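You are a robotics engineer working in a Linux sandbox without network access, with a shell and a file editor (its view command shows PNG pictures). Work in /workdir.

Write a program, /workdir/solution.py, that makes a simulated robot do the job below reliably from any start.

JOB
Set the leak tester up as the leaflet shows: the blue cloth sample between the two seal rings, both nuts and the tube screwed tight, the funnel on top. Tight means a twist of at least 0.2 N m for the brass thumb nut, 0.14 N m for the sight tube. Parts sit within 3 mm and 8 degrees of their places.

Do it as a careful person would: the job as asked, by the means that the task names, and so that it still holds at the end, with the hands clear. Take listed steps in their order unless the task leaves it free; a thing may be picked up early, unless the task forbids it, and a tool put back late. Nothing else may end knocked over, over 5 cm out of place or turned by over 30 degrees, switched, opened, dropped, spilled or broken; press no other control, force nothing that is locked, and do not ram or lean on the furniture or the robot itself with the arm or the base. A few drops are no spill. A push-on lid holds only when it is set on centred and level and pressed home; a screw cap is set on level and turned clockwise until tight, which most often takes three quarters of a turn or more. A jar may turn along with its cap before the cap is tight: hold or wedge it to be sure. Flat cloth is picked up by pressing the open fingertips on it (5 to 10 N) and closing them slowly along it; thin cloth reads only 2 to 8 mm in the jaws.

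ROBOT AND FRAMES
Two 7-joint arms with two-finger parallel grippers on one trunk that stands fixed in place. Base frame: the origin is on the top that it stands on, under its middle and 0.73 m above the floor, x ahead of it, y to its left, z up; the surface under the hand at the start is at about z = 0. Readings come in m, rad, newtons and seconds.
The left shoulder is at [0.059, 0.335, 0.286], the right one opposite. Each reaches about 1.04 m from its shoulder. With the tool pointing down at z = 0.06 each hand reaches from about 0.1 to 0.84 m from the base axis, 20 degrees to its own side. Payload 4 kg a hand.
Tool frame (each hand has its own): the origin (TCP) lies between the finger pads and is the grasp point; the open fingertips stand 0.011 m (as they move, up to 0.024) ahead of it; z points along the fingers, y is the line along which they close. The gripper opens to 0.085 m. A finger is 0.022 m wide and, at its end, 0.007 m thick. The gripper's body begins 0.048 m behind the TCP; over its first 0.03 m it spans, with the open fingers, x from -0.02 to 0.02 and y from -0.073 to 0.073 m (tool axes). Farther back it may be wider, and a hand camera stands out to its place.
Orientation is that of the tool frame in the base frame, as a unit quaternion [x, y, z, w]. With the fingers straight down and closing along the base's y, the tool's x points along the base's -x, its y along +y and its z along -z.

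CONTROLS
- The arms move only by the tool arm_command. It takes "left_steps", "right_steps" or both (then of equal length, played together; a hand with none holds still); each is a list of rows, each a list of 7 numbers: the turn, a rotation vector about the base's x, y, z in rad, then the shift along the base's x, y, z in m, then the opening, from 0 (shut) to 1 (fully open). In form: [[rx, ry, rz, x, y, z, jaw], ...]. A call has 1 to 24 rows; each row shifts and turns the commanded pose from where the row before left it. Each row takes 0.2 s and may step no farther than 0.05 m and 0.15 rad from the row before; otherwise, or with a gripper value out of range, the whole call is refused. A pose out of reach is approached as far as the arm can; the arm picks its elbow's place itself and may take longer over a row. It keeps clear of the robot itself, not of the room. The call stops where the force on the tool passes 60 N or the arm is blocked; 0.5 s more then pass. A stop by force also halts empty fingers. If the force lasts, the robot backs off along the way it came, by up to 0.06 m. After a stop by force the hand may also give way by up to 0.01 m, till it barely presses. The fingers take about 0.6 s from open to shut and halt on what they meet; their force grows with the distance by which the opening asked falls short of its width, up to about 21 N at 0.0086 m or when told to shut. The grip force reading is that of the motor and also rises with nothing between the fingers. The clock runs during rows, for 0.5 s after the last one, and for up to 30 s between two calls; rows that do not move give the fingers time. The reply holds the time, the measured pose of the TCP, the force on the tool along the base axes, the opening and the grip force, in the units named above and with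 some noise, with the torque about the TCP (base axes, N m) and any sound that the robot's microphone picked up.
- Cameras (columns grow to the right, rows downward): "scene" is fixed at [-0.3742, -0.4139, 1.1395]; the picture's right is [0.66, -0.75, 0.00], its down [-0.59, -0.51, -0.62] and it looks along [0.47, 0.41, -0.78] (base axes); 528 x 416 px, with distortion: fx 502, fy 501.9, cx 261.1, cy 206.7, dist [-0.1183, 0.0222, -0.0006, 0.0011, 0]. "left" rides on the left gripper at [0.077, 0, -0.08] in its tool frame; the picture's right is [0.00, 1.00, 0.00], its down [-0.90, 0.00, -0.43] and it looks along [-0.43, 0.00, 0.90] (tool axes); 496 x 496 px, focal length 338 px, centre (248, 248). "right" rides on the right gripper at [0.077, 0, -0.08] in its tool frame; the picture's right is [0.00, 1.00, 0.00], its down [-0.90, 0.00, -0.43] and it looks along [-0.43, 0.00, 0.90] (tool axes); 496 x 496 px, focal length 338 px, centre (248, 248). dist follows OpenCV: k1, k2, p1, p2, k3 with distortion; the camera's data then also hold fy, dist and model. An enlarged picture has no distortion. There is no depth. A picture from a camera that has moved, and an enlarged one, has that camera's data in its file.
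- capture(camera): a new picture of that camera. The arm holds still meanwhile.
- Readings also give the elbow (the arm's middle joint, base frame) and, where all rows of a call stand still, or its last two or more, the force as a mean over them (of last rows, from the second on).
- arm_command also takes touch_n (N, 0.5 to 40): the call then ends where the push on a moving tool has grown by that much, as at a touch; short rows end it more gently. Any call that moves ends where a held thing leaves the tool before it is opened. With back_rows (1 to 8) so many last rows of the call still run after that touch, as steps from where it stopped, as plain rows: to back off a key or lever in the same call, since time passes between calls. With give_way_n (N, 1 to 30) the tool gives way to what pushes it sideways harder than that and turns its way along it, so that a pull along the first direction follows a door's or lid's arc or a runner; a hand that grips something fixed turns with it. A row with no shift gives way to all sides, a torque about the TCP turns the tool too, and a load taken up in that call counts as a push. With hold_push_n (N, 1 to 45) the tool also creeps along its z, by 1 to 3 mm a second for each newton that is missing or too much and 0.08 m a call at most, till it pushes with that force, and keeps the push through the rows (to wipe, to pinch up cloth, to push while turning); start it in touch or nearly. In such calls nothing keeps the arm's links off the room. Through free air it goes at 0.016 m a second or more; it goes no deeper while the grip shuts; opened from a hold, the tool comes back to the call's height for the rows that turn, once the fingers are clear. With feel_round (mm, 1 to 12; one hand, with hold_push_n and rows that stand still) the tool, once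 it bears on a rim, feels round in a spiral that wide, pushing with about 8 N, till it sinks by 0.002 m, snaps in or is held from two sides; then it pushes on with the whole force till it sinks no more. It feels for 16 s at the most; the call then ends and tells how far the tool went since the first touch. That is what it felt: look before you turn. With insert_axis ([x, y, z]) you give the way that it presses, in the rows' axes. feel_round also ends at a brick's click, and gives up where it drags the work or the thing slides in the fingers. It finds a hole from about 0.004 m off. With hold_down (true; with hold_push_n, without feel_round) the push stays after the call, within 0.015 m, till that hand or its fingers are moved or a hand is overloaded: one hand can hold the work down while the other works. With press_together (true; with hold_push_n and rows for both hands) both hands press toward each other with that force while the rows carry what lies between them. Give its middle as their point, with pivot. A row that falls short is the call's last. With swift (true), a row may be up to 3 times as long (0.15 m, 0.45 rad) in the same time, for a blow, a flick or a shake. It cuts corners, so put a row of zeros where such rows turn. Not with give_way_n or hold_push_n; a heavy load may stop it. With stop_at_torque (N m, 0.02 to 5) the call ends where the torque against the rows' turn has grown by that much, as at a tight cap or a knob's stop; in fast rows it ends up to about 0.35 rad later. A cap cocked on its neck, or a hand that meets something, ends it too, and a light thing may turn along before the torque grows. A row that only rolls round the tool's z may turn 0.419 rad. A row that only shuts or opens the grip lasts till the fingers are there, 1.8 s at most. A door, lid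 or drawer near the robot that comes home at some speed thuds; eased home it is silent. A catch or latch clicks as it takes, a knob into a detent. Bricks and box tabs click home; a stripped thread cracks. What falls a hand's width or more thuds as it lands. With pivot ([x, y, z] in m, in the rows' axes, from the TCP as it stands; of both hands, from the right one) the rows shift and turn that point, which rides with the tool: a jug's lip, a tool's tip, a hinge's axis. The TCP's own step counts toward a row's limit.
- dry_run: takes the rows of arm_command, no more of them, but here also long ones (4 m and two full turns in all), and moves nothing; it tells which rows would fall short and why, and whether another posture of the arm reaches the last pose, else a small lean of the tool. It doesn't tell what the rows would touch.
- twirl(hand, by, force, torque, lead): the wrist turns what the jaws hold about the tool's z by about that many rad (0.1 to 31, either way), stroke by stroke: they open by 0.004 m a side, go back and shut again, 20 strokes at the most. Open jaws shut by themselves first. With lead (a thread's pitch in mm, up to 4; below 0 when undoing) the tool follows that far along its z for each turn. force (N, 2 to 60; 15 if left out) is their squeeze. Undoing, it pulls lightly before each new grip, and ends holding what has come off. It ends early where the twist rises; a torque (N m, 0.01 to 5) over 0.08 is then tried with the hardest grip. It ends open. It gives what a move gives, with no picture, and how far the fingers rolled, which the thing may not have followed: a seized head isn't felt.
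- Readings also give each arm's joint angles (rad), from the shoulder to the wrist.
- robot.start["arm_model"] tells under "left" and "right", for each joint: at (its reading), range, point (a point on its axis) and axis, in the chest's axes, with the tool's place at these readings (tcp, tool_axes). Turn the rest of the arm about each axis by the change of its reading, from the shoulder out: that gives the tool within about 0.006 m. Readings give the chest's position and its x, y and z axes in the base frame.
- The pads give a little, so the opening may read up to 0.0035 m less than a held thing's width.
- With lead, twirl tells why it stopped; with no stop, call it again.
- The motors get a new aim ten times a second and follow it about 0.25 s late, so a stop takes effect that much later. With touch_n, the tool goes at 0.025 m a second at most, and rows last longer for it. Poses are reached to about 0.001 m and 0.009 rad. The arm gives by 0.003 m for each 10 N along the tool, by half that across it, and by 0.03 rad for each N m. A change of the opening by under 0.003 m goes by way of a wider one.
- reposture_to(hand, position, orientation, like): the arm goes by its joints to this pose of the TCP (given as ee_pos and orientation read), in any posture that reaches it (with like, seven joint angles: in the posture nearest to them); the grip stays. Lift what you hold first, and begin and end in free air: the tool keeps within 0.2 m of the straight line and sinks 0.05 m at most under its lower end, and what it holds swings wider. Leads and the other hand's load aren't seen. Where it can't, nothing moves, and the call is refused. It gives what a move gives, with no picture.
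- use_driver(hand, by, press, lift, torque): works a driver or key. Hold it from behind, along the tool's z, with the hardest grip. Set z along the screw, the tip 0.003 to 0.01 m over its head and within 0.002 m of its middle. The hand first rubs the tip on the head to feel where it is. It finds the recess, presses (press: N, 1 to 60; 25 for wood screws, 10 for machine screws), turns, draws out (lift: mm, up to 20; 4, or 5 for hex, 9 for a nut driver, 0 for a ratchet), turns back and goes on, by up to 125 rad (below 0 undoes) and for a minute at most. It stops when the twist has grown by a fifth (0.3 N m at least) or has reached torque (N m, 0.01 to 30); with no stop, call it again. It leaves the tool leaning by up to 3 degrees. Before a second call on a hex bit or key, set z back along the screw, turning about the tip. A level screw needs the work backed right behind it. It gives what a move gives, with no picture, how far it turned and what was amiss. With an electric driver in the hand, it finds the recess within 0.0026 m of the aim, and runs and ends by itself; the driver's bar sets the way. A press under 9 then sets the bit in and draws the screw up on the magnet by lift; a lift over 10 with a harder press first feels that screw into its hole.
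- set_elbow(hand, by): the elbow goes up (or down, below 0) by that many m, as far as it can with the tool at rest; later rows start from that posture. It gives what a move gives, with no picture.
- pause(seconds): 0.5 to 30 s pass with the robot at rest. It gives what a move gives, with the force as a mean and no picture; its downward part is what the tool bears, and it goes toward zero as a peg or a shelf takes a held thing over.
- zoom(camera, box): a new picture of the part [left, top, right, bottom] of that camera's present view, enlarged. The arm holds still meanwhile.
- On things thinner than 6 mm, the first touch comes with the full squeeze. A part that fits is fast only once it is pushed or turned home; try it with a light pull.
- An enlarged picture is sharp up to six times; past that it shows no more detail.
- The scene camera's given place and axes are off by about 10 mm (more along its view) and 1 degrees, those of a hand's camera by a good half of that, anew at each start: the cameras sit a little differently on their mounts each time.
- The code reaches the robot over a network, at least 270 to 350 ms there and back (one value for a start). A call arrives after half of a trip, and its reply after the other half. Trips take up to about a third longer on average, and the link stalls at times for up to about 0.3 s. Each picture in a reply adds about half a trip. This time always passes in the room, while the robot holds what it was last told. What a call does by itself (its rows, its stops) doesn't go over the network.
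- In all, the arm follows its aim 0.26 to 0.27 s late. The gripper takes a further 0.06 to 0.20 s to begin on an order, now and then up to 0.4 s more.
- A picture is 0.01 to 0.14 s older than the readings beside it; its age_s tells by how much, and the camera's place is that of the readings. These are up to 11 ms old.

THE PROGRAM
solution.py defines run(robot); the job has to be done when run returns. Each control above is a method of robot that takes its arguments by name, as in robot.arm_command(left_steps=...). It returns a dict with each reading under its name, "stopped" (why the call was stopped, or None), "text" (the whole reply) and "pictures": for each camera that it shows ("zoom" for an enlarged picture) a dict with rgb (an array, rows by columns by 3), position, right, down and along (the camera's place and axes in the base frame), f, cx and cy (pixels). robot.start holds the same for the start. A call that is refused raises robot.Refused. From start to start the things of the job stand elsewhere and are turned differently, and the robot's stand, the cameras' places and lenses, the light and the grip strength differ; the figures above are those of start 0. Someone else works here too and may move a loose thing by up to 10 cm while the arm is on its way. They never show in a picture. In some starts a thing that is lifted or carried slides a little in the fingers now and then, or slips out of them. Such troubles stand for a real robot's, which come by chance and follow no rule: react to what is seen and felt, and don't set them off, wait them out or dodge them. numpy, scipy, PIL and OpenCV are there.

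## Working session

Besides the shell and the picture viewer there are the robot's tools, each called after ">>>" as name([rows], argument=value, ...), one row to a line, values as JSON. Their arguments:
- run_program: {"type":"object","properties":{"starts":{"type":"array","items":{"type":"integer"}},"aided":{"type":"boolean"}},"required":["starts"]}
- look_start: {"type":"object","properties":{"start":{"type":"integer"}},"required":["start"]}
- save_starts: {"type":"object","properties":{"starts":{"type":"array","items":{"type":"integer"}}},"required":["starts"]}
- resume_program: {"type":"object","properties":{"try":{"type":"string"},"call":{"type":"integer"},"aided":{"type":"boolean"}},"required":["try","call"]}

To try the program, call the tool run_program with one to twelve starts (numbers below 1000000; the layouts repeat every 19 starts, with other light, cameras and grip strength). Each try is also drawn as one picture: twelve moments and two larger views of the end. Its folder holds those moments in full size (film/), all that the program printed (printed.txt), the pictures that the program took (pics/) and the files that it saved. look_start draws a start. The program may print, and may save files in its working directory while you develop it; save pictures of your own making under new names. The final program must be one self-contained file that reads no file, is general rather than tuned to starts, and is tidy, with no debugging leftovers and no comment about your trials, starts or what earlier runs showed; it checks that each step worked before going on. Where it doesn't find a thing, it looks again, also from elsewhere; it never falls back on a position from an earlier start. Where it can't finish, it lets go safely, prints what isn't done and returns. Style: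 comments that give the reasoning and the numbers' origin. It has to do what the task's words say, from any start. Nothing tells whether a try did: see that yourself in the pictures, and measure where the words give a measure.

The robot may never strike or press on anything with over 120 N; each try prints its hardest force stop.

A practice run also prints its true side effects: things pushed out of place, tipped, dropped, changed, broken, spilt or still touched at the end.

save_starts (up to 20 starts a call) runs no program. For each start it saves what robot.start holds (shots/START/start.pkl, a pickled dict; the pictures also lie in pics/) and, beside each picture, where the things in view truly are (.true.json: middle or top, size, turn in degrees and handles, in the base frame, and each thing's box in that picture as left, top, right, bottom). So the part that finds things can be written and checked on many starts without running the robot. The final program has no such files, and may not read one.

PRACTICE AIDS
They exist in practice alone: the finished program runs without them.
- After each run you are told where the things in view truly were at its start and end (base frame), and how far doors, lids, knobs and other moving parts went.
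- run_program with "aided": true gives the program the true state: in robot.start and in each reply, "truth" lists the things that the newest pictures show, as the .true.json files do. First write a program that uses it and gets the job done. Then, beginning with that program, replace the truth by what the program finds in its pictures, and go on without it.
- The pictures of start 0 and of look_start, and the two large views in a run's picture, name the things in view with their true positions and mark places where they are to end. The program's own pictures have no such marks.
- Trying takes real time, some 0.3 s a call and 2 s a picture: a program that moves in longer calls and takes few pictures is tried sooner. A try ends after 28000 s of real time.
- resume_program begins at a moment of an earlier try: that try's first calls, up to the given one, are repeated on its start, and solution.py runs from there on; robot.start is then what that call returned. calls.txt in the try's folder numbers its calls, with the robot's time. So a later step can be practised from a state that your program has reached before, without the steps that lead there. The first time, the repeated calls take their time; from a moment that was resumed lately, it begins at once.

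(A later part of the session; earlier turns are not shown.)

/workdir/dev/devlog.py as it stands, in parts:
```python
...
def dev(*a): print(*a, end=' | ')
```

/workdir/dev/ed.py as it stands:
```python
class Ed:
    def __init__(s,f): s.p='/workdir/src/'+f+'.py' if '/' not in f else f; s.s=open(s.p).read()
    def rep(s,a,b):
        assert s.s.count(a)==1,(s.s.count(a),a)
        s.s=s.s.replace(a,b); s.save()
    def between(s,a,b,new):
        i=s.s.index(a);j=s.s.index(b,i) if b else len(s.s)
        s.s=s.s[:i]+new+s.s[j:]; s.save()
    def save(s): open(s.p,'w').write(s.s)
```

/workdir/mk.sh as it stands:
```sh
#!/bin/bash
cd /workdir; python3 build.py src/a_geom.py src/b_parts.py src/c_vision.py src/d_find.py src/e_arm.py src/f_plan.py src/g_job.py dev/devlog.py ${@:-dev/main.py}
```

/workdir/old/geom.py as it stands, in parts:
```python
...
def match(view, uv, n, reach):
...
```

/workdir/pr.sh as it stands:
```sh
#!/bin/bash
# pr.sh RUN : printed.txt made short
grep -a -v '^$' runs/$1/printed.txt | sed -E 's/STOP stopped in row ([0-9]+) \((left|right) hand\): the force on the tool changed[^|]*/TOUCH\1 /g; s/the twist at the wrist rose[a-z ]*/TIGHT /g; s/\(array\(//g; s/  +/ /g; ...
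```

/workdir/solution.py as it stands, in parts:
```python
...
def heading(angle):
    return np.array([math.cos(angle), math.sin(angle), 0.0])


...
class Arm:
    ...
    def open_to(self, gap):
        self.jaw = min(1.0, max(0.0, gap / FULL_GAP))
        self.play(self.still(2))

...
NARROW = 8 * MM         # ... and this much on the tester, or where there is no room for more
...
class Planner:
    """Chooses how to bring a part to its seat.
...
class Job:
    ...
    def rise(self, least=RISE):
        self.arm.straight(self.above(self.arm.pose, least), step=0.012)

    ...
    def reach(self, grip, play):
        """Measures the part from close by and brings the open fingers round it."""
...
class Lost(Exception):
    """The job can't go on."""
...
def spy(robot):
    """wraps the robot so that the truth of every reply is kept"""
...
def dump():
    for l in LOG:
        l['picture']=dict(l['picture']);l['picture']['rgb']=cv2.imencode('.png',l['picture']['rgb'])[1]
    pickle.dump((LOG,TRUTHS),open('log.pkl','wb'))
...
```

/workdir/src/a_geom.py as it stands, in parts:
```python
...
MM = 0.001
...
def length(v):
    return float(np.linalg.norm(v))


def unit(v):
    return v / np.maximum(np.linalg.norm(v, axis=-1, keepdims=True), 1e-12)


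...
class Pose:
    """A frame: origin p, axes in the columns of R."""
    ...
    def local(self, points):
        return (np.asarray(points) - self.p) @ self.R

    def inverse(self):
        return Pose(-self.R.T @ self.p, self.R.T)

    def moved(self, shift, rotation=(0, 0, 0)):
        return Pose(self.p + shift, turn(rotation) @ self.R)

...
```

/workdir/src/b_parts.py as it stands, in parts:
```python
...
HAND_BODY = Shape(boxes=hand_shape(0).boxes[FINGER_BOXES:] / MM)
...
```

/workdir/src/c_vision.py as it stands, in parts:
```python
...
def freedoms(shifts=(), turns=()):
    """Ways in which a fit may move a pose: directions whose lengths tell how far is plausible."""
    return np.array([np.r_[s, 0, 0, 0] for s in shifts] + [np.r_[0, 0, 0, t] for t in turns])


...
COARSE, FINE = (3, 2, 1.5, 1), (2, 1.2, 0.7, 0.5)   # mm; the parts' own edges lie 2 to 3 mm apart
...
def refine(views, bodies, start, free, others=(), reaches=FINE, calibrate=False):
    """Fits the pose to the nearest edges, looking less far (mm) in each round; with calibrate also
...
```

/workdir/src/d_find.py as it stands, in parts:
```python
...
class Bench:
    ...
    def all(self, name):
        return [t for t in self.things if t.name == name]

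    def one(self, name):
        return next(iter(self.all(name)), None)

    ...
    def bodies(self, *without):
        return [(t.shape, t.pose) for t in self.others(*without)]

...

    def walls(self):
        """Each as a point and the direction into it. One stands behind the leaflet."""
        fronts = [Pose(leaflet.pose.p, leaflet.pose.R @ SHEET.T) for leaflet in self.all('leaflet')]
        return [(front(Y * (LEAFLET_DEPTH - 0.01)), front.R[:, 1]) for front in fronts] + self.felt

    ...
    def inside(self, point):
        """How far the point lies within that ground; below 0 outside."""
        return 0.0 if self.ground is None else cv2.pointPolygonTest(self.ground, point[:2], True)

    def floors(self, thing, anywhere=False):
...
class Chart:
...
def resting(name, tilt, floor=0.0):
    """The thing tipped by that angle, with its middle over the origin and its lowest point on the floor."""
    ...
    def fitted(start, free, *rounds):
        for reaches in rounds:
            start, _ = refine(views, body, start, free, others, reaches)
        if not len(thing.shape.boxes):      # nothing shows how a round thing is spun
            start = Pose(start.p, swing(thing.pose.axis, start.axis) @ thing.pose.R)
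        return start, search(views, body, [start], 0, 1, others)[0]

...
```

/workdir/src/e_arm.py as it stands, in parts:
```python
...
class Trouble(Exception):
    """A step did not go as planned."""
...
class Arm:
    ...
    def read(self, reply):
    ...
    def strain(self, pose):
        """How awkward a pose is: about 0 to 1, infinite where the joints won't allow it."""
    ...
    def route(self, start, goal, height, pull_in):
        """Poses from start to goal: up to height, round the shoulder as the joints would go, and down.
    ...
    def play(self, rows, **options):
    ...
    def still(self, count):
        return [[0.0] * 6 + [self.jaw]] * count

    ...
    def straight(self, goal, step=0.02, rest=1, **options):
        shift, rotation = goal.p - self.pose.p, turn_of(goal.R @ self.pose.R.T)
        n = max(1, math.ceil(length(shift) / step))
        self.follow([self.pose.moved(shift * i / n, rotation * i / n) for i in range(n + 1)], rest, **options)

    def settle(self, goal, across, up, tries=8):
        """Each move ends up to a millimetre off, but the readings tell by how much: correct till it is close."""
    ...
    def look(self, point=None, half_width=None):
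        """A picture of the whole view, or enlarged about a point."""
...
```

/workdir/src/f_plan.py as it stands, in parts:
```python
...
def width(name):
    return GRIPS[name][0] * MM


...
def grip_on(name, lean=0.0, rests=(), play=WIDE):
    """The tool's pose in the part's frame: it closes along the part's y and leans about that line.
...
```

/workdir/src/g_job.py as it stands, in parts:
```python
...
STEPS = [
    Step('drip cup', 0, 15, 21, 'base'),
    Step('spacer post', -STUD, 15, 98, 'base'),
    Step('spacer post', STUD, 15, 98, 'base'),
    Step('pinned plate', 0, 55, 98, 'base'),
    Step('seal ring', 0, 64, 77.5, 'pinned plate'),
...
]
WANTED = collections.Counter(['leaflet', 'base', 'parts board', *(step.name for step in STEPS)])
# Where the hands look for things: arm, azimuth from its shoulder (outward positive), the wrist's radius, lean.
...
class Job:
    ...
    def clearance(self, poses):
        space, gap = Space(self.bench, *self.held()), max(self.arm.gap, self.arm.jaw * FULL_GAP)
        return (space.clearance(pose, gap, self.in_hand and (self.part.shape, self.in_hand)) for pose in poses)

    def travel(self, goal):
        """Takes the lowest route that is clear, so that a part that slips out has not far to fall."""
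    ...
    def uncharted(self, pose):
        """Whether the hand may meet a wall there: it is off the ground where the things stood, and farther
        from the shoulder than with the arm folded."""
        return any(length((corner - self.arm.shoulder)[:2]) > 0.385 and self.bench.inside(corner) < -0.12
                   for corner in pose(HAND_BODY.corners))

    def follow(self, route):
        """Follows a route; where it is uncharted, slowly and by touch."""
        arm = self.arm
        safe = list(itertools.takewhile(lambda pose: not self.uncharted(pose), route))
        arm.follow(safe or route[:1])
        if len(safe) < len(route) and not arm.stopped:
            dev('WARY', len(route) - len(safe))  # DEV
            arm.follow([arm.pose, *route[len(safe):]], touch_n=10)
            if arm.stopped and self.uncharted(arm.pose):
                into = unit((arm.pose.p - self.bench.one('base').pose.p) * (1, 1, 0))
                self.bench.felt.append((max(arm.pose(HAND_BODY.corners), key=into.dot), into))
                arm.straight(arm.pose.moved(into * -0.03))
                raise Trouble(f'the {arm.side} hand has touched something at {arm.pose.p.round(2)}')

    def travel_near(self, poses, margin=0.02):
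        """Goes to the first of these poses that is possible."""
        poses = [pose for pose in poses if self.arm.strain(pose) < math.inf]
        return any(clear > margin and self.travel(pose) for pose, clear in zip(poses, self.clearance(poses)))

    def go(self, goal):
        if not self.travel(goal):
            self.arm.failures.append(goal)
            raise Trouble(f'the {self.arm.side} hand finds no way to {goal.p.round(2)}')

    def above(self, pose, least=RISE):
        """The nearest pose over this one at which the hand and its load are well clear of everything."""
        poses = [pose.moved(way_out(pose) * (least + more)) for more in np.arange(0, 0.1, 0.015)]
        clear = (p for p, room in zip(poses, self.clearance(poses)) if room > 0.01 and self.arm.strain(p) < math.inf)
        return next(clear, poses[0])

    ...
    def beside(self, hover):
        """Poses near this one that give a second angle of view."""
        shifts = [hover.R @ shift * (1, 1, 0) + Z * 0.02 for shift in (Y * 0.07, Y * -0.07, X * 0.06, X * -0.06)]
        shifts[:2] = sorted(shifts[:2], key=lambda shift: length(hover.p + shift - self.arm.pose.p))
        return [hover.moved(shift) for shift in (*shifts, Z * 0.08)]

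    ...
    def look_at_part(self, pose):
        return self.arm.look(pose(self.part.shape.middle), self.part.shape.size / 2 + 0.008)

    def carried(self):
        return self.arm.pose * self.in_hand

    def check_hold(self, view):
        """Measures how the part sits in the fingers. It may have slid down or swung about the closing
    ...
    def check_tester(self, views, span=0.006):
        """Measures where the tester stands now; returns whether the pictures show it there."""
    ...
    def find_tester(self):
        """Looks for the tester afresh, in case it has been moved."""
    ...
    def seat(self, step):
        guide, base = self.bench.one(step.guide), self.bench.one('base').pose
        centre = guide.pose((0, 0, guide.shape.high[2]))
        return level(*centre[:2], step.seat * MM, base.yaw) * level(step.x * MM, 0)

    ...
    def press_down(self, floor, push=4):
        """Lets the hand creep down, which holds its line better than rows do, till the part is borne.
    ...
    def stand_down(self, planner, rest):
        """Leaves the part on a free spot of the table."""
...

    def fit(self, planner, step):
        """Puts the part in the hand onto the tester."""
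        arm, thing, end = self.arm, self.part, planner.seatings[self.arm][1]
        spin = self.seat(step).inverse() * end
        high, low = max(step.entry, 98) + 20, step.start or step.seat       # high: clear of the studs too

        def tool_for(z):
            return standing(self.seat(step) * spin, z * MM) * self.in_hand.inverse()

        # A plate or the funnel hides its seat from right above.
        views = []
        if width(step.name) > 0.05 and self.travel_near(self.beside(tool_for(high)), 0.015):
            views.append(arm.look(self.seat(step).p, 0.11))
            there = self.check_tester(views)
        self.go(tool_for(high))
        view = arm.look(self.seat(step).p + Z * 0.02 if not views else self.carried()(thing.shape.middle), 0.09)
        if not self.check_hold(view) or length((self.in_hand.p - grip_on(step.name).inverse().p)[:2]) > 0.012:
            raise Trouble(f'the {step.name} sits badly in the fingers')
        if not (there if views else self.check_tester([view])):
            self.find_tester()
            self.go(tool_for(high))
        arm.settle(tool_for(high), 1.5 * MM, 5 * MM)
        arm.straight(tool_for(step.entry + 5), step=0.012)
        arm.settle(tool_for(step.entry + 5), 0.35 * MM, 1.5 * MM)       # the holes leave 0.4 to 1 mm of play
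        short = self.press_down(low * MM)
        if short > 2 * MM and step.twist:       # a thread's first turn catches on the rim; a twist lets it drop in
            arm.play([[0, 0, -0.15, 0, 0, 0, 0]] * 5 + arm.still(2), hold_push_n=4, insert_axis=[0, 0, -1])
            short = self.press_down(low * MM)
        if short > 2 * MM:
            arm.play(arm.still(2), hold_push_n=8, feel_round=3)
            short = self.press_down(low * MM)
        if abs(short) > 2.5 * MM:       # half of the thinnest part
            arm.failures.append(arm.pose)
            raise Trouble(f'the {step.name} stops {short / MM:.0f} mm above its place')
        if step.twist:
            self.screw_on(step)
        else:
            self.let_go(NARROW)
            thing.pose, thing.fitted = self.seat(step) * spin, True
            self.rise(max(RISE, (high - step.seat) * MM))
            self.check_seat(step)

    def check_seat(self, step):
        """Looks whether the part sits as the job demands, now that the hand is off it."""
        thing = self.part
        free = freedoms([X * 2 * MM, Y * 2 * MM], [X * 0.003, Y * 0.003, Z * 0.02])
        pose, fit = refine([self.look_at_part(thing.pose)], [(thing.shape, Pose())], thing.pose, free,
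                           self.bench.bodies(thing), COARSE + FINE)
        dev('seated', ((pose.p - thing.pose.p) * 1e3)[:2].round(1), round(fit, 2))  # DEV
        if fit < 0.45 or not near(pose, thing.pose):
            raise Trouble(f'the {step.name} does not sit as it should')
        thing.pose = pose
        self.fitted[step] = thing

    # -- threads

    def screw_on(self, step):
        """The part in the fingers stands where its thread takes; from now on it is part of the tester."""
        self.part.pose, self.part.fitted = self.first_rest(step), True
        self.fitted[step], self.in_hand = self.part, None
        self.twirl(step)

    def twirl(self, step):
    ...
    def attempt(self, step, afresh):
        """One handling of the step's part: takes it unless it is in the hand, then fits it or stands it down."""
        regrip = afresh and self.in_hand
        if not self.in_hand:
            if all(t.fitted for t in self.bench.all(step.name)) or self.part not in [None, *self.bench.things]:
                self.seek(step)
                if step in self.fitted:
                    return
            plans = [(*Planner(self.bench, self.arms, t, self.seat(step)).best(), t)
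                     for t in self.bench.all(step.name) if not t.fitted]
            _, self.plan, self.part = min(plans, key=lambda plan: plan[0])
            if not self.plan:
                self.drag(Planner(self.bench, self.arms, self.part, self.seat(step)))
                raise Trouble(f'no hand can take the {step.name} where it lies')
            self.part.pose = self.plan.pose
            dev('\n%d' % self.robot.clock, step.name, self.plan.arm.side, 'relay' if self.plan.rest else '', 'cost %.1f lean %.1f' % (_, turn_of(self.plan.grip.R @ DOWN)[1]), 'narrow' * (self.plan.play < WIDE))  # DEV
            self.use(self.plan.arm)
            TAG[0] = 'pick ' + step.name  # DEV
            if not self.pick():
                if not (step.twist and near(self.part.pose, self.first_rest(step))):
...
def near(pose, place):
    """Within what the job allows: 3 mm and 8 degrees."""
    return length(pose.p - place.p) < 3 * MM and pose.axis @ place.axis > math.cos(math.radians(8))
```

```bash
cd /workdir && R=$(for r in $(ls runs | grep -E '^01[48]|^020'); do [ -f runs/$r/log.pkl ] && echo $r; done); OMP_NUM_THREADS=1 python3 dev/k6.py $R
```

```text
014_start41 drip shown 0 loc 1.01 0.4 1.00 ref 0.85 0.4 | seal shown 1 loc 0.95 0.4 1.00 ref 0.84 0.4
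014_start43 drip shown 1 loc 1.05 1.2 1.00 ref 0.78 1.2 | seal shown 1 loc 0.93 0.8 1.00 ref 0.89 0.8
014_start46 drip shown 1 loc 0.96 5.3 1.00 ref 0.79 0.9 | seal shown 1 loc 0.95 1.3 1.00 ref 0.90 1.3
014_start48 drip shown 0 loc 1.01 0.7 1.00 ref 0.70 0.7 | seal shown 1 loc 0.99 0.7 1.00 ref 0.91 0.7
014_start52 drip shown 1 loc 1.01 0.1 1.00 ref 0.78 0.1 | seal shown 1 loc 0.99 1.6 1.00 ref 0.93 1.6
014_start58 drip shown 1 loc 0.96 0.5 1.00 ref 0.83 0.5
014_start61 drip shown 1 loc 1.00 0.6 1.00 ref 0.79 0.6 | seal shown 1 loc 0.98 0.9 1.00 ref 0.86 0.9
018_start1 drip shown 0 loc 0.86 0.8 1.00 ref 0.72 0.7 | seal shown 1 loc 0.91 0.4 1.00 ref 0.85 0.4
018_start12 drip shown 1 loc 0.98 1.6 1.00 ref 0.74 1.6 | seal shown 1 loc 0.89 1.1 1.00 ref 0.87 1.1
018_start3 drip shown 1 loc 0.93 0.8 1.00 ref 0.69 0.9 | seal shown 1 loc 0.96 0.7 1.00 ref 0.87 0.7
018_start5 drip shown 1 loc 1.02 1.7 1.00 ref 0.74 1.6 | seal shown 1 loc 0.88 0.5 1.00 ref 0.81 0.5
020_start116 drip shown 0 loc 0.99 1.6 1.00 ref 0.62 1.6 | seal shown 1 loc 0.95 0.4 1.00 ref 0.84 0.4
020_start120 drip shown 1 loc 1.03 0.4 1.00 ref 0.77 0.4 | seal shown 1 loc 0.95 0.4 1.00 ref 0.88 0.4
020_start123 drip shown 1 loc 0.94 2.0 1.00 ref 0.75 0.4 | seal shown 1 loc 0.97 0.6 1.00 ref 0.85 0.5
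020_start125 drip shown 1 loc 0.98 0.2 1.00 ref 0.80 0.2 | seal shown 1 loc 0.92 0.2 1.00 ref 0.86 0.2
020_start129 drip shown 1 loc 1.08 0.5 1.00 ref 0.82 0.5 | seal shown 1 loc 0.93 0.2 1.00 ref 0.89 0.2
020_start130 drip shown 1 loc 0.91 1.1 1.00 ref 0.77 1.1 | seal shown 1 loc 0.95 0.8 1.00 ref 0.85 0.8
020_start131 drip shown 1 loc 1.08 0.3 1.00 ref 0.80 0.3 | seal shown 1 loc 0.91 0.7 1.00 ref 0.85 0.7 | seal shown 1 loc 0.88 6.5 1.00 ref 0.37 0.6
```

```bash
cd /workdir && cat > /tmp/e1.py <<'EOF'
exec(open('dev/ed.py').read())
d=Ed('d_find')
d.rep('''        """How far the point lies within that ground; below 0 outside."""
        return 0.0 if self.ground is None else cv2.pointPolygonTest(self.ground, point[:2], True)
''','''        """How far the point lies within that ground; below 0 outside. Before there is one, the leaflet's
        wall is all there is to go by."""
        if self.ground is None:
            return 0.0 if self.one('leaflet') else -math.inf
        return cv2.pointPolygonTest(self.ground, point[:2], True)
''')
d.rep('''    def walls(self):
''','''    def on_tester(self, thing):
        base = self.one('base')
        return (abs(base.pose.local(thing.middle)[:2]) < base.shape.high[:2]).all()

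    def walls(self):
''')
g=Ed('g_job')
g.between('''    def follow(self, route):''','''    def go(self, goal):''','''    def follow(self, route):
        """Follows a route; where it leads into the uncharted, slowly and by touch."""
        arm, wary = self.arm, self.uncharted(route[-1])
        safe = list(itertools.takewhile(lambda pose: not (wary and self.uncharted(pose)), route))
        arm.follow(safe or route[:1])
        if wary and not arm.stopped:
            dev('WARY', len(route) - len(safe))  # DEV
            arm.follow([arm.pose, *route[len(safe):]], touch_n=10)
            if arm.stopped and self.uncharted(arm.pose):
                print(f'The {arm.side} hand has touched something at {arm.pose.p.round(2)}.')
                middle = self.bench.one('base') or self.bench.one('column')
                into = unit((arm.pose.p - middle.pose.p) * (1, 1, 0))
                self.bench.felt.append((max(arm.pose(HAND_BODY.corners), key=into.dot), into))
                arm.straight(arm.pose.moved(into * -0.03))

    def travel_near(self, poses, margin=0.02):
        """Goes to the first of these poses that is possible."""
        return any(self.arm.strain(pose) < math.inf and next(self.clearance([pose])) > margin and self.travel(pose)
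                   for pose in poses)

''')
g.rep('''WANTED = collections''','''COVERS = {'pinned plate': STEPS[0], 'socket plate': STEPS[6]}
WANTED = collections''')
g.between('''        # A plate or the funnel hides its seat from right above.''','''        if step.twist:
            self.screw_on(step)''','''        # A plate or the funnel hides its seat from right above.
        seen = width(step.name) > 0.05 and self.look_under(planner, step, lambda: tool_for(high))
        self.go(tool_for(high))
        view = arm.look(self.carried()(thing.shape.middle) if seen else self.seat(step).p + Z * 0.02, 0.09)
        if not self.check_hold(view) or length((self.in_hand.p - grip_on(step.name).inverse().p)[:2]) > 0.012:
            raise Trouble(f'the {step.name} sits badly in the fingers')
        if not (seen or self.check_tester([view])):
            self.find_tester()
            self.go(tool_for(high))
        arm.settle(tool_for(high), 1.5 * MM, 5 * MM)
        arm.straight(tool_for(step.entry + 5), step=0.012)
        arm.settle(tool_for(step.entry + 5), 0.35 * MM, 1.5 * MM)       # the holes leave 0.4 to 1 mm of play
        short = self.press_down(low * MM)
        # A thread's first turn catches on the rim, and a twist lets it drop in. Else (0) the hand feels round.
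        for twist in (-0.15, 0, 0.15) if step.twist else (0,):
            if short > 2 * MM:
                if twist:
                    arm.play([[0, 0, twist, 0, 0, 0, 0]] * 5 + arm.still(2), hold_push_n=4, insert_axis=[0, 0, -1])
                else:
                    arm.play(arm.still(2), hold_push_n=8, feel_round=3)
                short = self.press_down(low * MM)
        if abs(short) > 2 * MM:     # the height in the fingers is known to 1.5 mm
            arm.failures.append(arm.pose)
            raise Trouble(f'the {step.name} stops {short / MM:.0f} mm above its place')
''')
g.between('''    def check_seat(self, step):''','''    # -- threads''','''    def sits(self, thing, view):
        """Whether the picture shows a part on the tester as near its place as the job demands."""
        free = freedoms([X * 2 * MM, Y * 2 * MM], [X * 0.003, Y * 0.003, Z * 0.02])
        pose, fit = refine([view], [(thing.shape, Pose())], thing.pose, free, self.bench.bodies(thing), COARSE + FINE)
        dev('seated', ((pose.p - thing.pose.p) * 1e3)[:2].round(1), round(fit, 2))  # DEV
        if fit < 0.45 or not near(pose, thing.pose):
            return False
        thing.pose = pose
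        return True

    def check_seat(self, step):
        """Looks at the part, now that the hand is off it."""
        if not self.sits(self.part, self.look_at_part(self.part.pose)):
            raise Trouble(f'the {step.name} does not sit as it should')
        self.fitted[step] = self.part

''')
g.rep('''    def fit(self, planner, step):
''','''    def look_under(self, planner, step, hover):
        """Looks at the tester from beside the pose hover(), if need be from both sides; returns whether it is seen.

        The cup and the upper ring are held by a few millimetres only, and a part that fell may have knocked
        them out. So they are checked before their plate covers them, and if need be fitted anew.
        """
        covered, doubts = self.fitted.get(COVERS.get(step.name)), 0
        for skip in (0, 1, 1):      # the nearest side first, then always the other
            if not self.travel_near(self.beside(hover())[skip:], 0.015):
                return False
            view, self.part.pose = self.arm.look(self.seat(step).p, 0.11), self.carried()
            seen = self.check_tester([view])
            if not (seen or skip):
                self.find_tester()
            elif not covered or self.sits(covered, view):
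                return seen
        self.stand_down(planner, resting(step.name, 0))
        self.part = self.fitted.pop(COVERS[step.name])
        raise Trouble(f'the {covered.name} has left its place')

    def fit(self, planner, step):
''')
g.rep('''        regrip = afresh and self.in_hand
''','''        step = next(other for other in STEPS if other not in self.fitted)   # an earlier one may have come undone
        regrip = afresh and self.in_hand
''')
g.rep('''            _, self.plan, self.part = min(plans, key=lambda plan: plan[0])
''','''            # Of two alike, one that has fallen onto the tester is in the way of the other.
            _, self.plan, self.part = min(plans, key=lambda plan: (not self.bench.on_tester(plan[2]), plan[0]))
''')
EOF
python3 /tmp/e1.py && grep -n "def look_under" -A24 src/g_job.py
```

```text
439:    def look_under(self, planner, step, hover):
440-        """Looks at the tester from beside the pose hover(), if need be from both sides; returns whether it is seen.
441-
442-        The cup and the upper ring are held by a few millimetres only, and a part that fell may have knocked
443-        them out. So they are checked before their plate covers them, and if need be fitted anew.
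444-        """
445-        covered, doubts = self.fitted.get(COVERS.get(step.name)), 0
446-        for skip in (0, 1, 1):      # the nearest side first, then always the other
447-            if not self.travel_near(self.beside(hover())[skip:], 0.015):
448-                return False
449-            view, self.part.pose = self.arm.look(self.seat(step).p, 0.11), self.carried()
450-            seen = self.check_tester([view])
451-            if not (seen or skip):
452-                self.find_tester()
453-            elif not covered or self.sits(covered, view):
454-                return seen
455-        self.stand_down(planner, resting(step.name, 0))
456-        self.part = self.fitted.pop(COVERS[step.name])
457-        raise Trouble(f'the {covered.name} has left its place')
458-
459-    def fit(self, planner, step):
460-        """Puts the part in the hand onto the tester."""
461-        arm, thing, end = self.arm, self.part, planner.seatings[self.arm][1]
462-        spin = self.seat(step).inverse() * end
463-        high, low = max(step.entry, 98) + 20, step.start or step.seat       # high: clear of the studs too
```

```bash
cd /workdir && cat > /tmp/e2.py <<'EOF'
exec(open('dev/ed.py').read())
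g=Ed('g_job')
g.rep("        covered, doubts = self.fitted.get(COVERS.get(step.name)), 0\n","        covered = self.fitted.get(COVERS.get(step.name))\n")
EOF
python3 /tmp/e2.py
cat > dev/m_t3.py <<'EOF'

NOTES=[]
def run(robot):
    robot=spy(robot)
    np.set_printoptions(suppress=True,linewidth=200,legacy='1.25')
    job=Job(robot)
    rng=np.random.default_rng(int(robot.start['pictures']['left']['rgb'].astype(int).sum())%100000)
    check=Job.check_seat;seen=set()
    def knocked(job,step):
        check(job,step)
        if step in (STEPS[0],STEPS[6]) and step not in seen:
            seen.add(step);arm=job.arm;t=job.part;known=t.pose
            pl=Planner(job.bench,job.arms,t,t.pose);t.pose=pl.seatings[arm][1]
            job.reach(grip_on(step.name),NARROW);arm.open_to(0)
            arm.straight(arm.pose.moved(Z*.012))
            d=job.bench.one('base').pose.R@heading(rng.choice([1.57,-1.57,0.6,2.4]))*(rng.uniform(.006,.012))
            if step==STEPS[0]: d=job.bench.one('base').pose.R[:,1]*.012
            arm.straight(arm.pose.moved(d));arm.straight(arm.pose.moved(Z*-.005));arm.open_to(.07);job.rise()
            t.pose=known;dev('\nKNOCKED',step.name,d.round(3))
        if step==STEPS[7]: raise Lost('enough')
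    Job.check_seat=knocked
    try: job.run()
    except BaseException: NOTES.append(traceback.format_exc()[-400:]); print(traceback.format_exc())
    print('\n'+' '*2400+'fitted',len(job.fitted),'tight',len(job.tight),'; '.join(NOTES))
    dump()
EOF
./mk.sh dev/m_t3.py && python3 -c "import ast;ast.parse(open('solution.py').read())"; cp -r src old/src_021
```

```text
(no output)
```

>>> run_program(starts=[11,17], aided=true)

```text
start 11: the program ran to its end; ended at 1175 s after 574 calls; force stops 0; side effects: none; picture: runs/021_start11/film.png
truly, at the start (base frame, m): tester base middle [0.233, 0.093, 0.049], turned -98.0 degrees; spacer post middle [0.107, -0.019, 0.02], turned 70.0 degrees; pinned plate middle [0.185, 0.341, 0.011], turned -117.0 degrees; seal ring middle [0.207, -0.093, 0.019], turned -93.0 degrees; seal ring middle [0.201, -0.232, 0.019], turned -93.0 degrees; sample hoop middle [0.204, -0.162, 0.019], turned -93.0 degrees; socket plate middle [0.455, 0.396, 0.011], turned 148.0 degrees; funnel middle [0.276, -0.211, 0.034], turned -93.0 degrees; brass thumb nut middle [0.29, 0.28, 0.007], turned -58.0 degrees; brass thumb nut middle [0.323, 0.334, 0.007], turned -90.0 degrees; sight tube middle [0.28, -0.121, 0.078], turned -93.0 degrees; tester leaflet middle [0.47, 0.065, 0.133], turned -91.0 degrees; parts board middle [0.241, -0.164, 0.014], turned -93.0 degrees
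truly, at the end (base frame, m): tester base middle [0.233, 0.093, 0.049], turned -98.0 degrees; drip cup middle [0.232, 0.093, 0.028], turned -123.0 degrees; spacer post middle [0.225, 0.034, 0.035], turned 108.0 degrees; spacer post middle [0.24, 0.152, 0.035], turned 90.0 degrees; pinned plate middle [0.233, 0.093, 0.066], turned -98.0 degrees; seal ring middle [0.233, 0.093, 0.076], turned 37.0 degrees; sample hoop middle [0.232, 0.093, 0.071], turned -70.0 degrees; socket plate middle [0.233, 0.094, 0.089], turned 82.0 degrees; funnel middle [0.276, -0.211, 0.034], turned -93.0 degrees; brass thumb nut middle [0.29, 0.28, 0.007], turned -58.0 degrees; brass thumb nut middle [0.323, 0.334, 0.007], turned -90.0 degrees; sight tube middle [0.28, -0.121, 0.078], turned -93.0 degrees
 the sight tube

                                                                                                                                                                                                                                                                                                                                                                                                                                                                                                                                                                                                                                                                                                                                                                                                                                                                                                                                                                                                                                                                                                                                                                                                                                                                                                                                                                                                                                                                                                                                                                                                                                                  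                                                                                                                                                                                                                                                                                                                                                                                                                                                                                                                                                                                                                                                                                                                                                                                                                                              fitted 8 tight 0 516 drip cup has left its place; 964 seal ring has left its place

start 17: the program ran to its end; ended at 1185 s after 580 calls; force stops 0; side effects: none; picture: runs/021_start17/film.png
truly, at the start (base frame, m): tester base middle [0.244, 0.035, 0.049], turned 90.0 degrees; drip cup middle [0.49, 0.418, 0.013], turned -149.0 degrees; spacer post middle [0.344, -0.048, 0.02], turned 121.0 degrees; spacer post middle [0.205, 0.287, 0.02], turned -130.0 degrees; pinned plate middle [0.33, 0.465, 0.011], turned 114.0 degrees; seal ring middle [0.312, -0.213, 0.019], turned -111.0 degrees; seal ring middle [0.261, -0.343, 0.019], turned -111.0 degrees; sample hoop middle [0.287, -0.278, 0.019], turned -111.0 degrees; socket plate middle [0.36, 0.224, 0.011], turned -169.0 degrees; funnel middle [0.339, -0.347, 0.034], turned -111.0 degrees; brass thumb nut middle [0.385, 0.086, 0.007], turned 36.0 degrees; brass thumb nut middle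 [0.454, 0.343, 0.007], turned 20.0 degrees; sight tube middle [0.372, -0.263, 0.078], turned -111.0 degrees; tester leaflet middle [0.621, 0.047, 0.133], turned -90.0 degrees; parts board middle [0.321, -0.291, 0.014], turned -111.0 degrees
truly, at the end (base frame, m): tester base middle [0.244, 0.034, 0.049], turned 90.0 degrees; pinned plate middle [0.245, 0.034, 0.066], turned -90.0 degrees; seal ring middle [0.244, 0.033, 0.066], turned -125.0 degrees; seal ring middle [0.245, 0.033, 0.076], turned 114.0 degrees; sample hoop middle [0.245, 0.033, 0.071], turned -157.0 degrees; socket plate middle [0.244, 0.034, 0.089], turned 90.0 degrees; funnel middle [0.339, -0.347, 0.034], turned -111.0 degrees; brass thumb nut middle [0.385, 0.086, 0.007], turned 36.0 degrees; brass thumb nut middle [0.454, 0.343, 0.007], turned 20.0 degrees; sight tube middle [0.372, -0.263, 0.078], turned -111.0 degrees; parts board middle [0.321, -0.291, 0.014], turned -111.0 degrees
                                                                                                                                                                                                                                                                                                                                                                                                                                                                                                                                                                                                                                                                                                                                                                                                                                                                                                                                                                                                                                                                                                                                                                                                                                                                                                                                                                                                                                                                        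                                                                                                                                                                                                                                                                                                                                                                                                                                                                                                                                                                                                                                                                                                                                                                                                                                                                                                                                                                                                fitted 8 tight 0 501 drip cup has left its place; 606 drip cup stops 2 mm above its place; 989 seal ring has left its place
```

```bash
cd /workdir; for s in 11 17; do ./pr.sh 021_start$s | tail -n +2 | cut -c1-900; echo; done
```

```text
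151 drip cup left relay cost 3.0 lean 0.3 | found [-0. 0.9 0.] z 0.0 [0. -0. 1.] 0.83 | gap 40.5 [0.4 0.3 0.1] [0. 0.7 2.2] | hold [-0.7 0.3 0.] 0.75 | press -0.1 [-0.3 -0.6 3.] | 
229 drip cup right cost 0.3 lean 0.0 | unwind [0.1 -0.1 1. 1.9 0.1 1.3 0.8] [-1.2 -0. -0.2 1.9 -0. 1.3 1.] | found [-0. 0.5 0.8] z 0.8 [0. -0.01 1.] 0.75 | gap 40.7 [-0.1 -0.3 -0.5] [-0.6 -0.2 0.1] | hold [-0.1 -0.1 -0.] 0.67 | tester [0.1 -0.4] 0.000 0.86 | press 16.1 [-0.4 -1.6 4.4] | seated [0.2 -0.3] 0.79 | found [0.1 0.1 0.] z 15.0 [-0. -0. 1.] 0.78 | 
KNOCKED drip cup [-0.012 0.002 0.] | 
322 spacer post right cost 0.6 lean 0.0 | found [0.1 -0.4 0.] z 0.0 [0. -0. 1.] 0.66 | gap 17.8 [-0. -0.1 0.1] [0.3 0.9 1.1] | hold [-0.8 -0.1 0.2] 0.86 | tester [0.5 0.2] -0.002 0.62 | press 15.2 [-0.8 -0.6 3.6] | seated [0.1 0.3] 0.92 | 
381 spacer post right cost 2.0 lean 0.0 | found [4.2 0.7 7.1] z 0.0 [-0. -0. 1.] 0.57 | gap 17.5 [0.2 0.1 0.1] [0.2 0.9 -0.2] | hold [-0.4 -0.1 0.2] 0.76 | tester [-0.6 -1.3] 0.003 0.72 | press 83.8 [-1.4 -0.8 4.9] | STOP stopped in row 2 (right hand): it sank and bears again, or is held from two sides; the commanded pos | press 15.1 [-0.5 -1.8 3.9] | seated [-0.4 0.8] 0.89 | 
449 pinned plate right cost 1.3 lean 0.0 | found [0.3 0.2 0.] z 0.0 [0. 0. 1.] 0.88 | gap 55.8 [-0.6 -0. 0.4] [0.2 -0.8 -0.5] | tester [0.1 1.5] -0.000 0.6 | seated [1. 1.] 0.33 | tester [0.1 -0.5] 0.000 0.65 | seated [-0.6 2.4] 0.27 | tester [0.1 0.5] -0.000 0.59 | seated [-0.4 1.2] 0.27 | hold [0.3 -0.1 0.6] 0.78 | press 0.7 [-0.2 -1.4 1.3] | pinned plate: the drip cup has left its place
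unwind [0.7 0.6 -0.9 1.4 0.5 1.4 0.4] [1.3 0.4 0.1 1.4 -0. 1.3 0.9] | examined [0.221 0.095 0.034] [0.222 0.094 0.034] [-0.01 0.03 1.] 1.0 | 
560 drip cup right cost 0.1 lean 0.0 | found [-0.1 1.6 1.3] z 21.8 [-0. -0.01 1.] 0.75 | gap 40.7 [-0.3 -0. 0.1] [-0.1 0.2 0.1] | hold [-0.1 -0.2 0.] 0.66 | tester [-0.3 -0.5] -0.000 0.72 | press 16.0 [0. -0.3 2.8] | seated [-0.8 -0.4] 0.74 | 
621 pinned plate right cost 0.0 lean 0.0 | found [-0.6 -0.2 0.] z 0.0 [0. 0. 1.] 0.86 | gap 56.2 [-0.4 0.2 -0.5] [0.2 -0.3 2.2] | tester [0.4 0.] 0.001 0.73 | seated [0.4 -0.4] 0.79 | hold [0.1 -0.1 0.4] 0.72 | press 55.6 [-0.6 -1.3 3.6] | seated [-0.4 -0.1] 0.83 | 
678 seal ring left cost 0.6 lean 0.0 | found [0.1 -0.3 0.] z 16.0 [0. -0. 1.] 0.61 | gap 43.7 [0.3 -0.5 -0.1] [-0.5 0.5 -0.4] | hold [-1.3 0.3 0.2] 0.67 | tester [0.2 -0.5] 0.006 0.67 | press 63.9 [-0.2 -0.1 6.9] | seated [-0.3 -0.6] 0.91 | 
742 sample hoop left cost 0.5 lean 0.0 | found [0.5 0.9 0.] z 16.0 [0. -0. 1.] 0.95 | gap 43.7 [0. 0.1 -0.3] [0.3 0. -0.4] | hold [-0.3 0.1 0.1] 0.74 | tester [-0.2 0.9] -0.006 0.69 | press 69.0 [-0.8 1. 5.3] | seated [-0.5 -0.3] 0.95 | 
798 seal ring left cost 0.4 lean 0.0 | found [-0.1 -0.6 0.] z 16.0 [0. -0. 1.] 0.7 | gap 44.0 [-0.9 -0.1 0.4] [0.7 0.1 0.] | hold [0.1 0.2 -0.2] 0.67 | tester [-0.2 0.2] 0.003 0.73 | press 74.0 [-0.5 0.7 3.3] | seated [0.1 0.1] 0.92 | found [0.1 -0. 0.] z 74.0 [0. -0. 1.] 0.71 | 
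KNOCKED seal ring [0.009 -0.001 0.] | 
898 socket plate left cost 0.2 lean 0.0 | found [0.8 0.8 0.] z 0.0 [0. 0. 1.] 0.73 | gap 56.0 [0.4 0.2 0.2] [0.5 -0.3 0.] | tester [0.4 -1.] 0.001 0.52 | seated [1.1 -2.1] 0.35 | tester [0. -0.] -0.004 0.51 | seated [0.7 -1.5] 0.41 | tester [-0.1 0.3] 0.004 0.52 | seated [1.5 -2.4] 0.44 | hold [-0.1 0.2 -0.4] 0.67 | press -0.1 [-0.6 -0.5 2.7] | socket plate: the seal ring has left its place
examined [0.242 0.092 0.079] [0.242 0.092 0.079] [-0.12 0.02 0.99] 0.82 | examined [0.21 -0.095 0.019] [0.207 -0.089 0.019] [0. -0. 1.] 0.35 | 
1044 seal ring left cost 0.5 lean 0.0 | found [0.1 -0.1 -0.3] z 76.5 [-0.12 0.02 0.99] 0.62 | gap 43.9 [-0.4 0.1 0.1] [-0.8 0.3 0.6] | hold [-0. 0.3 -0.1] 0.66 | tester [0. 0.7] -0.001 0.72 | press 74.3 [-0.4 0.1 3.1] | seated [0.4 -0.4] 0.93 | 
1107 socket plate left cost 0.1 lean 0.0 | found [-0.3 -0.2 0.] z 0.0 [-0. 0. 1.] 0.7 | gap 55.7 [-0.3 0.3 0.2] [0. -1.4 0.6] | tester [-0. -0.4] 0.001 0.67 | seated [-0. 0.2] 0.91 | hold [0.2 0.2 -0.5] 0.75 | press 78.8 [0.2 0.1 2.7] | seated [0.2 0.1] 0.83 | Stopped: enough
Not done: fit the thumb nut, fit the thumb nut, fit the sight tube, fit the funnel, tighten the thumb nut, tighten the thumb nut, tighten the sight tube
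 fitted 8 tight 0 516 drip cup has left its place; 964 seal ring has left its place

171 drip cup left cost 0.0 lean 0.0 | found [0. 0.1 0.] z 0.0 [0. -0. 1.] 0.77 | gap 40.8 [-0.6 0.4 -0.7] [0.6 1.3 -0.3] | hold [0.5 -0.2 0.2] 0.63 | tester [-0. -0.2] 0.003 0.89 | press 15.4 [-0.8 -0.3 3.4] | seated [0.1 -0.2] 0.75 | found [-0.3 0.1 0.] z 15.0 [-0. -0. 1.] 0.77 | 
KNOCKED drip cup [-0.012 -0. 0.] | 
267 spacer post left cost 0.1 lean 0.0 | found [-0.4 0.2 -0.9] z -0.9 [0.01 -0.01 1.] 0.65 | gap 18.4 [0.2 0.1 -0.4] [-0.6 0.4 -0.4] | hold [0.2 -0.3 0.2] 0.65 | tester [-0.1 -1.] 0.005 0.8 | press 14.3 [-0.1 1.7 5.7] | seated [0.7 -0.2] 0.91 | 
331 spacer post right cost 0.4 lean 0.0 | unwind [-0. -0.1 0.9 1.9 0.1 1.3 0.9] [-1. -0. -0. 1.9 0. 1.3 1.] | found [0.6 0.1 0.] z 0.0 [0. -0. 1.] 0.67 | gap 18.0 [-0.3 0.2 -0.2] [-0.3 -0.8 -0.1] | hold [-0.3 -0.1 0.1] 0.78 | tester [0.2 -0.8] -0.002 0.52 | press 83.9 [0. -0.9 4.] | STOP stopped in row 2 (right hand): it sank and bears again, or is held from two sides; the commanded pos | press 14.3 [0.1 -1.8 5.1] | seated [0.3 1.8] 0.96 | 
421 pinned plate left cost 0.6 lean 0.0 | found [-0.1 0.3 0.] z 0.0 [-0. -0. 1.] 0.86 | gap 56.0 [-0.3 -0.2 -0.2] [-0.2 0.2 -0.6] | tester [-0.3 0.8] -0.001 0.64 | seated [-2.1 -0.8] 0.32 | tester [0.1 0.5] 0.001 0.65 | seated [1.5 -0.7] 0.29 | tester [-0.1 -0.1] -0.002 0.66 | seated [-2.4 -0.5] 0.36 | hold [0.1 -0.2 0.4] 0.77 | press 0.2 [0.4 -1. 3.2] | pinned plate: the drip cup has left its place
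examined [0.232 0.035 0.034] [0.232 0.034 0.034] [0. 0.02 1.] 1.04 | 
541 drip cup left cost 0.0 lean 0.0 | found [-0.1 -0.5 1.3] z 22.1 [0. 0.02 1.] 0.78 | gap 39.9 [0.4 -0.1 -0.2] [-0.3 -1.1 -0.3] | hold [0.7 -0.2 -0.4] 0.63 | tester [0.3 -0.2] 0.002 0.81 | press 17.1 [0.3 0.2 3.2] | STOP stopped in row 2 (left hand): it sank and bears again, or is held from two sides; the commanded pose | press 17.0 [-0.8 0.7 2.5] | pinned plate: the drip cup stops 2 mm above its place
hold [-0.2 -0.1 -0.6] 0.7 | press 1.7 [0.1 2. 4.1] | 
628 drip cup left cost 0.1 lean 0.0 | found [0.1 1.2 0.] z 0.0 [-0. -0. 1.] 0.74 | gap 39.9 [0.3 0.3 0.3] [-0.2 0.9 -0.1] | hold [0.5 -0.2 0.3] 0.63 | tester [-0.3 0.3] -0.002 0.81 | press 15.8 [0.9 0.2 3.5] | seated [0.8 -0.5] 0.79 | 
676 pinned plate left cost 0.1 lean 0.0 | found [0. 0.4 0.] z 0.0 [-0. 0. 1.] 0.88 | gap 56.0 [0.7 0.8 -0.8] [0.4 0.9 0.3] | tester [-0.2 -0.1] 0.001 0.77 | seated [-0.3 0.2] 0.8 | hold [0.3 -0.2 0.1] 0.7 | press 55.2 [-0.5 0.5 3.8] | seated [0.2 0.3] 0.92 | 
742 seal ring left cost 0.3 lean 0.0 | found [-0.3 -0.7 0.] z 16.0 [0. -0. 1.] 0.84 | gap 43.2 [0.1 0.7 0.2] [-0.8 0.3 0.9] | hold [-1.1 -0.2 0.2] 0.67 | tester [0.2 0.1] 0.000 0.86 | press 63.4 [-0.7 0.8 5.9] | seated [-0.2 -0.9] 0.96 | 
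792 sample hoop left cost 0.4 lean 0.0 | found [-0. -0.6 0.] z 16.0 [0. -0. 1.] 0.95 | gap 43.8 [0.2 -0.1 0.1] [-0.7 0.3 0.4] | hold [-0.3 -0.2 0.2] 0.78 | tester [-0.1 -0.2] -0.002 0.84 | press 69.0 [0.1 0.5 5.7] | seated [0.8 -0.6] 0.98 | 
843 seal ring left cost 0.7 lean 0.0 | found [-0.1 -0.6 0.9] z 16.9 [-0.01 0.01 1.] 0.78 | gap 44.1 [0.1 0. 0.2] [1. -0.3 0.2] | hold [-0.2 -0.2 -0.] 0.68 | tester [-0.1 0.] 0.002 0.86 | press 74.2 [-0.4 0.4 3.2] | seated [-0.2 0.8] 0.93 | found [0.1 -0. 0.] z 74.0 [-0. -0. 1.] 0.76 | 
KNOCKED seal ring [-0.011 -0. 0.] | 
930 socket plate left cost 0.1 lean 0.0 | found [0.4 0.2 0.] z 0.0 [-0. 0. 1.] 0.73 | gap 55.9 [0.1 0.4 -0.2] [-0.5 -0.6 -0.2] | tester [-0.6 0.] 0.002 0.55 | seated [0.1 -0.5] 0.34 | tester [0.2 0.1] 0.001 0.58 | seated [-0.7 1.1] 0.36 | tester [0.1 0.2] -0.001 0.55 | seated [0.2 -0.6] 0.38 | hold [-0.1 -0.2 0.1] 0.68 | press 0.3 [-1.5 0.7 4.] | socket plate: the seal ring has left its place
examined [0.233 0.035 0.078] [0.234 0.035 0.079] [0.13 0. 0.99] 0.84 | examined [0.229 0.017 0.114] [0.237 0.028 0.103] [-0.16 -0.07 0.98] 0.29 | 
1067 seal ring left cost 0.5 lean 0.0 | found [0.2 -0.2 0.1] z 77.1 [0.13 0. 0.99] 0.7 | gap 44.4 [-0.4 -0.4 0.2] [0.2 -0.8 0.5] | hold [-1. -0.3 0.1] 0.66 | tester [-0. -0.2] 0.000 0.63 | press 74.1 [-0.4 -0.1 4.7] | seated [0.3 -1.3] 0.93 | 
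1134 socket plate left cost 0.1 lean 0.0 | found [-0.1 0.6 0.] z 0.0 [-0. 0. 1.] 0.76 | gap 55.7 [0.2 -0.2 0.4] [0.6 -0.6 0.1] | tester [-0.1 -0.3] -0.001 0.84 | seated [-0.3 0.2] 0.9 | hold [0.2 -0.2 0.1] 0.68 | press 78.9 [1. 0.4 3.8] | seated [0.1 -0.1] 0.84 | Stopped: enough
Not done: fit the thumb nut, fit the thumb nut, fit the sight tube, fit the funnel, tighten the thumb nut, tighten the thumb nut, tighten the sight tube
 fitted 8 tight 0 501 drip cup has left its place; 606 drip cup stops 2 mm above its place; 989 seal ring has left its place
```

```bash
cd /workdir && cat > dev/s1.py <<'EOF'
import re,glob,collections,sys,numpy as np
P=collections.defaultdict(list);S=collections.defaultdict(list)
for f in sorted(glob.glob('runs/0[12]*/printed.txt')):
    if int(f[5:8])<13: continue
    for line in open(f,errors='ignore'):
        m=re.match(r'\d+ ([a-z]+(?: [a-z]+)?) (left|right) +cost',line)
        if not m or 'relay' in line[:50]: continue
        pr=re.findall(r'press ([\d.-]+)',line);se=re.findall(r'seated \[[^\]]*\] ([\d.]+)',line)
        if pr and se: P[m[1]].append(float(pr[-1]));S[m[1]].append(float(se[-1]))
for k in P:
    print(k,len(P[k]),'press',np.round(np.percentile(P[k],[0,5,25,50,75,95,100]),1),'seated',np.sort(S[k])[:5])
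EOF
python3 dev/s1.py
```

```text
drip cup 33 press [13.6 14.4 15.2 15.4 15.6 16.1 16.2] seated [0.73 0.74 0.75 0.75 0.76]
spacer post 59 press [13.4 14.2 14.7 15.1 15.3 15.6 16.5] seated [0.79 0.85 0.85 0.87 0.87]
seal ring 57 press [ 0.  63.4 63.8 64.7 73.8 74.3 75. ] seated [0.79 0.8  0.82 0.83 0.84]
sample hoop 28 press [68.7 68.7 69.  69.1 69.4 69.7 70.1] seated [0.74 0.75 0.76 0.77 0.79]
socket plate 30 press [-0.1 35.6 79.  79.2 79.5 79.9 81.4] seated [0.38 0.41 0.44 0.44 0.71]
thumb nut 49 press [93.2 93.2 93.4 93.6 93.9 94.9 95.3] seated [0.7  0.7  0.71 0.73 0.75]
pinned plate 26 press [ 0.2 14.2 55.1 55.2 55.4 56.  56.3] seated [0.27 0.36 0.72 0.76 0.77]
sight tube 18 press [92.6 92.7 93.6 93.7 93.9 98.2 98.4] seated [0.54 0.61 0.77 0.84 0.84]
funnel 21 press [211.6 211.6 211.9 212.1 212.3 212.5 212.7] seated [0.92 0.94 0.94 0.94 0.94]
```

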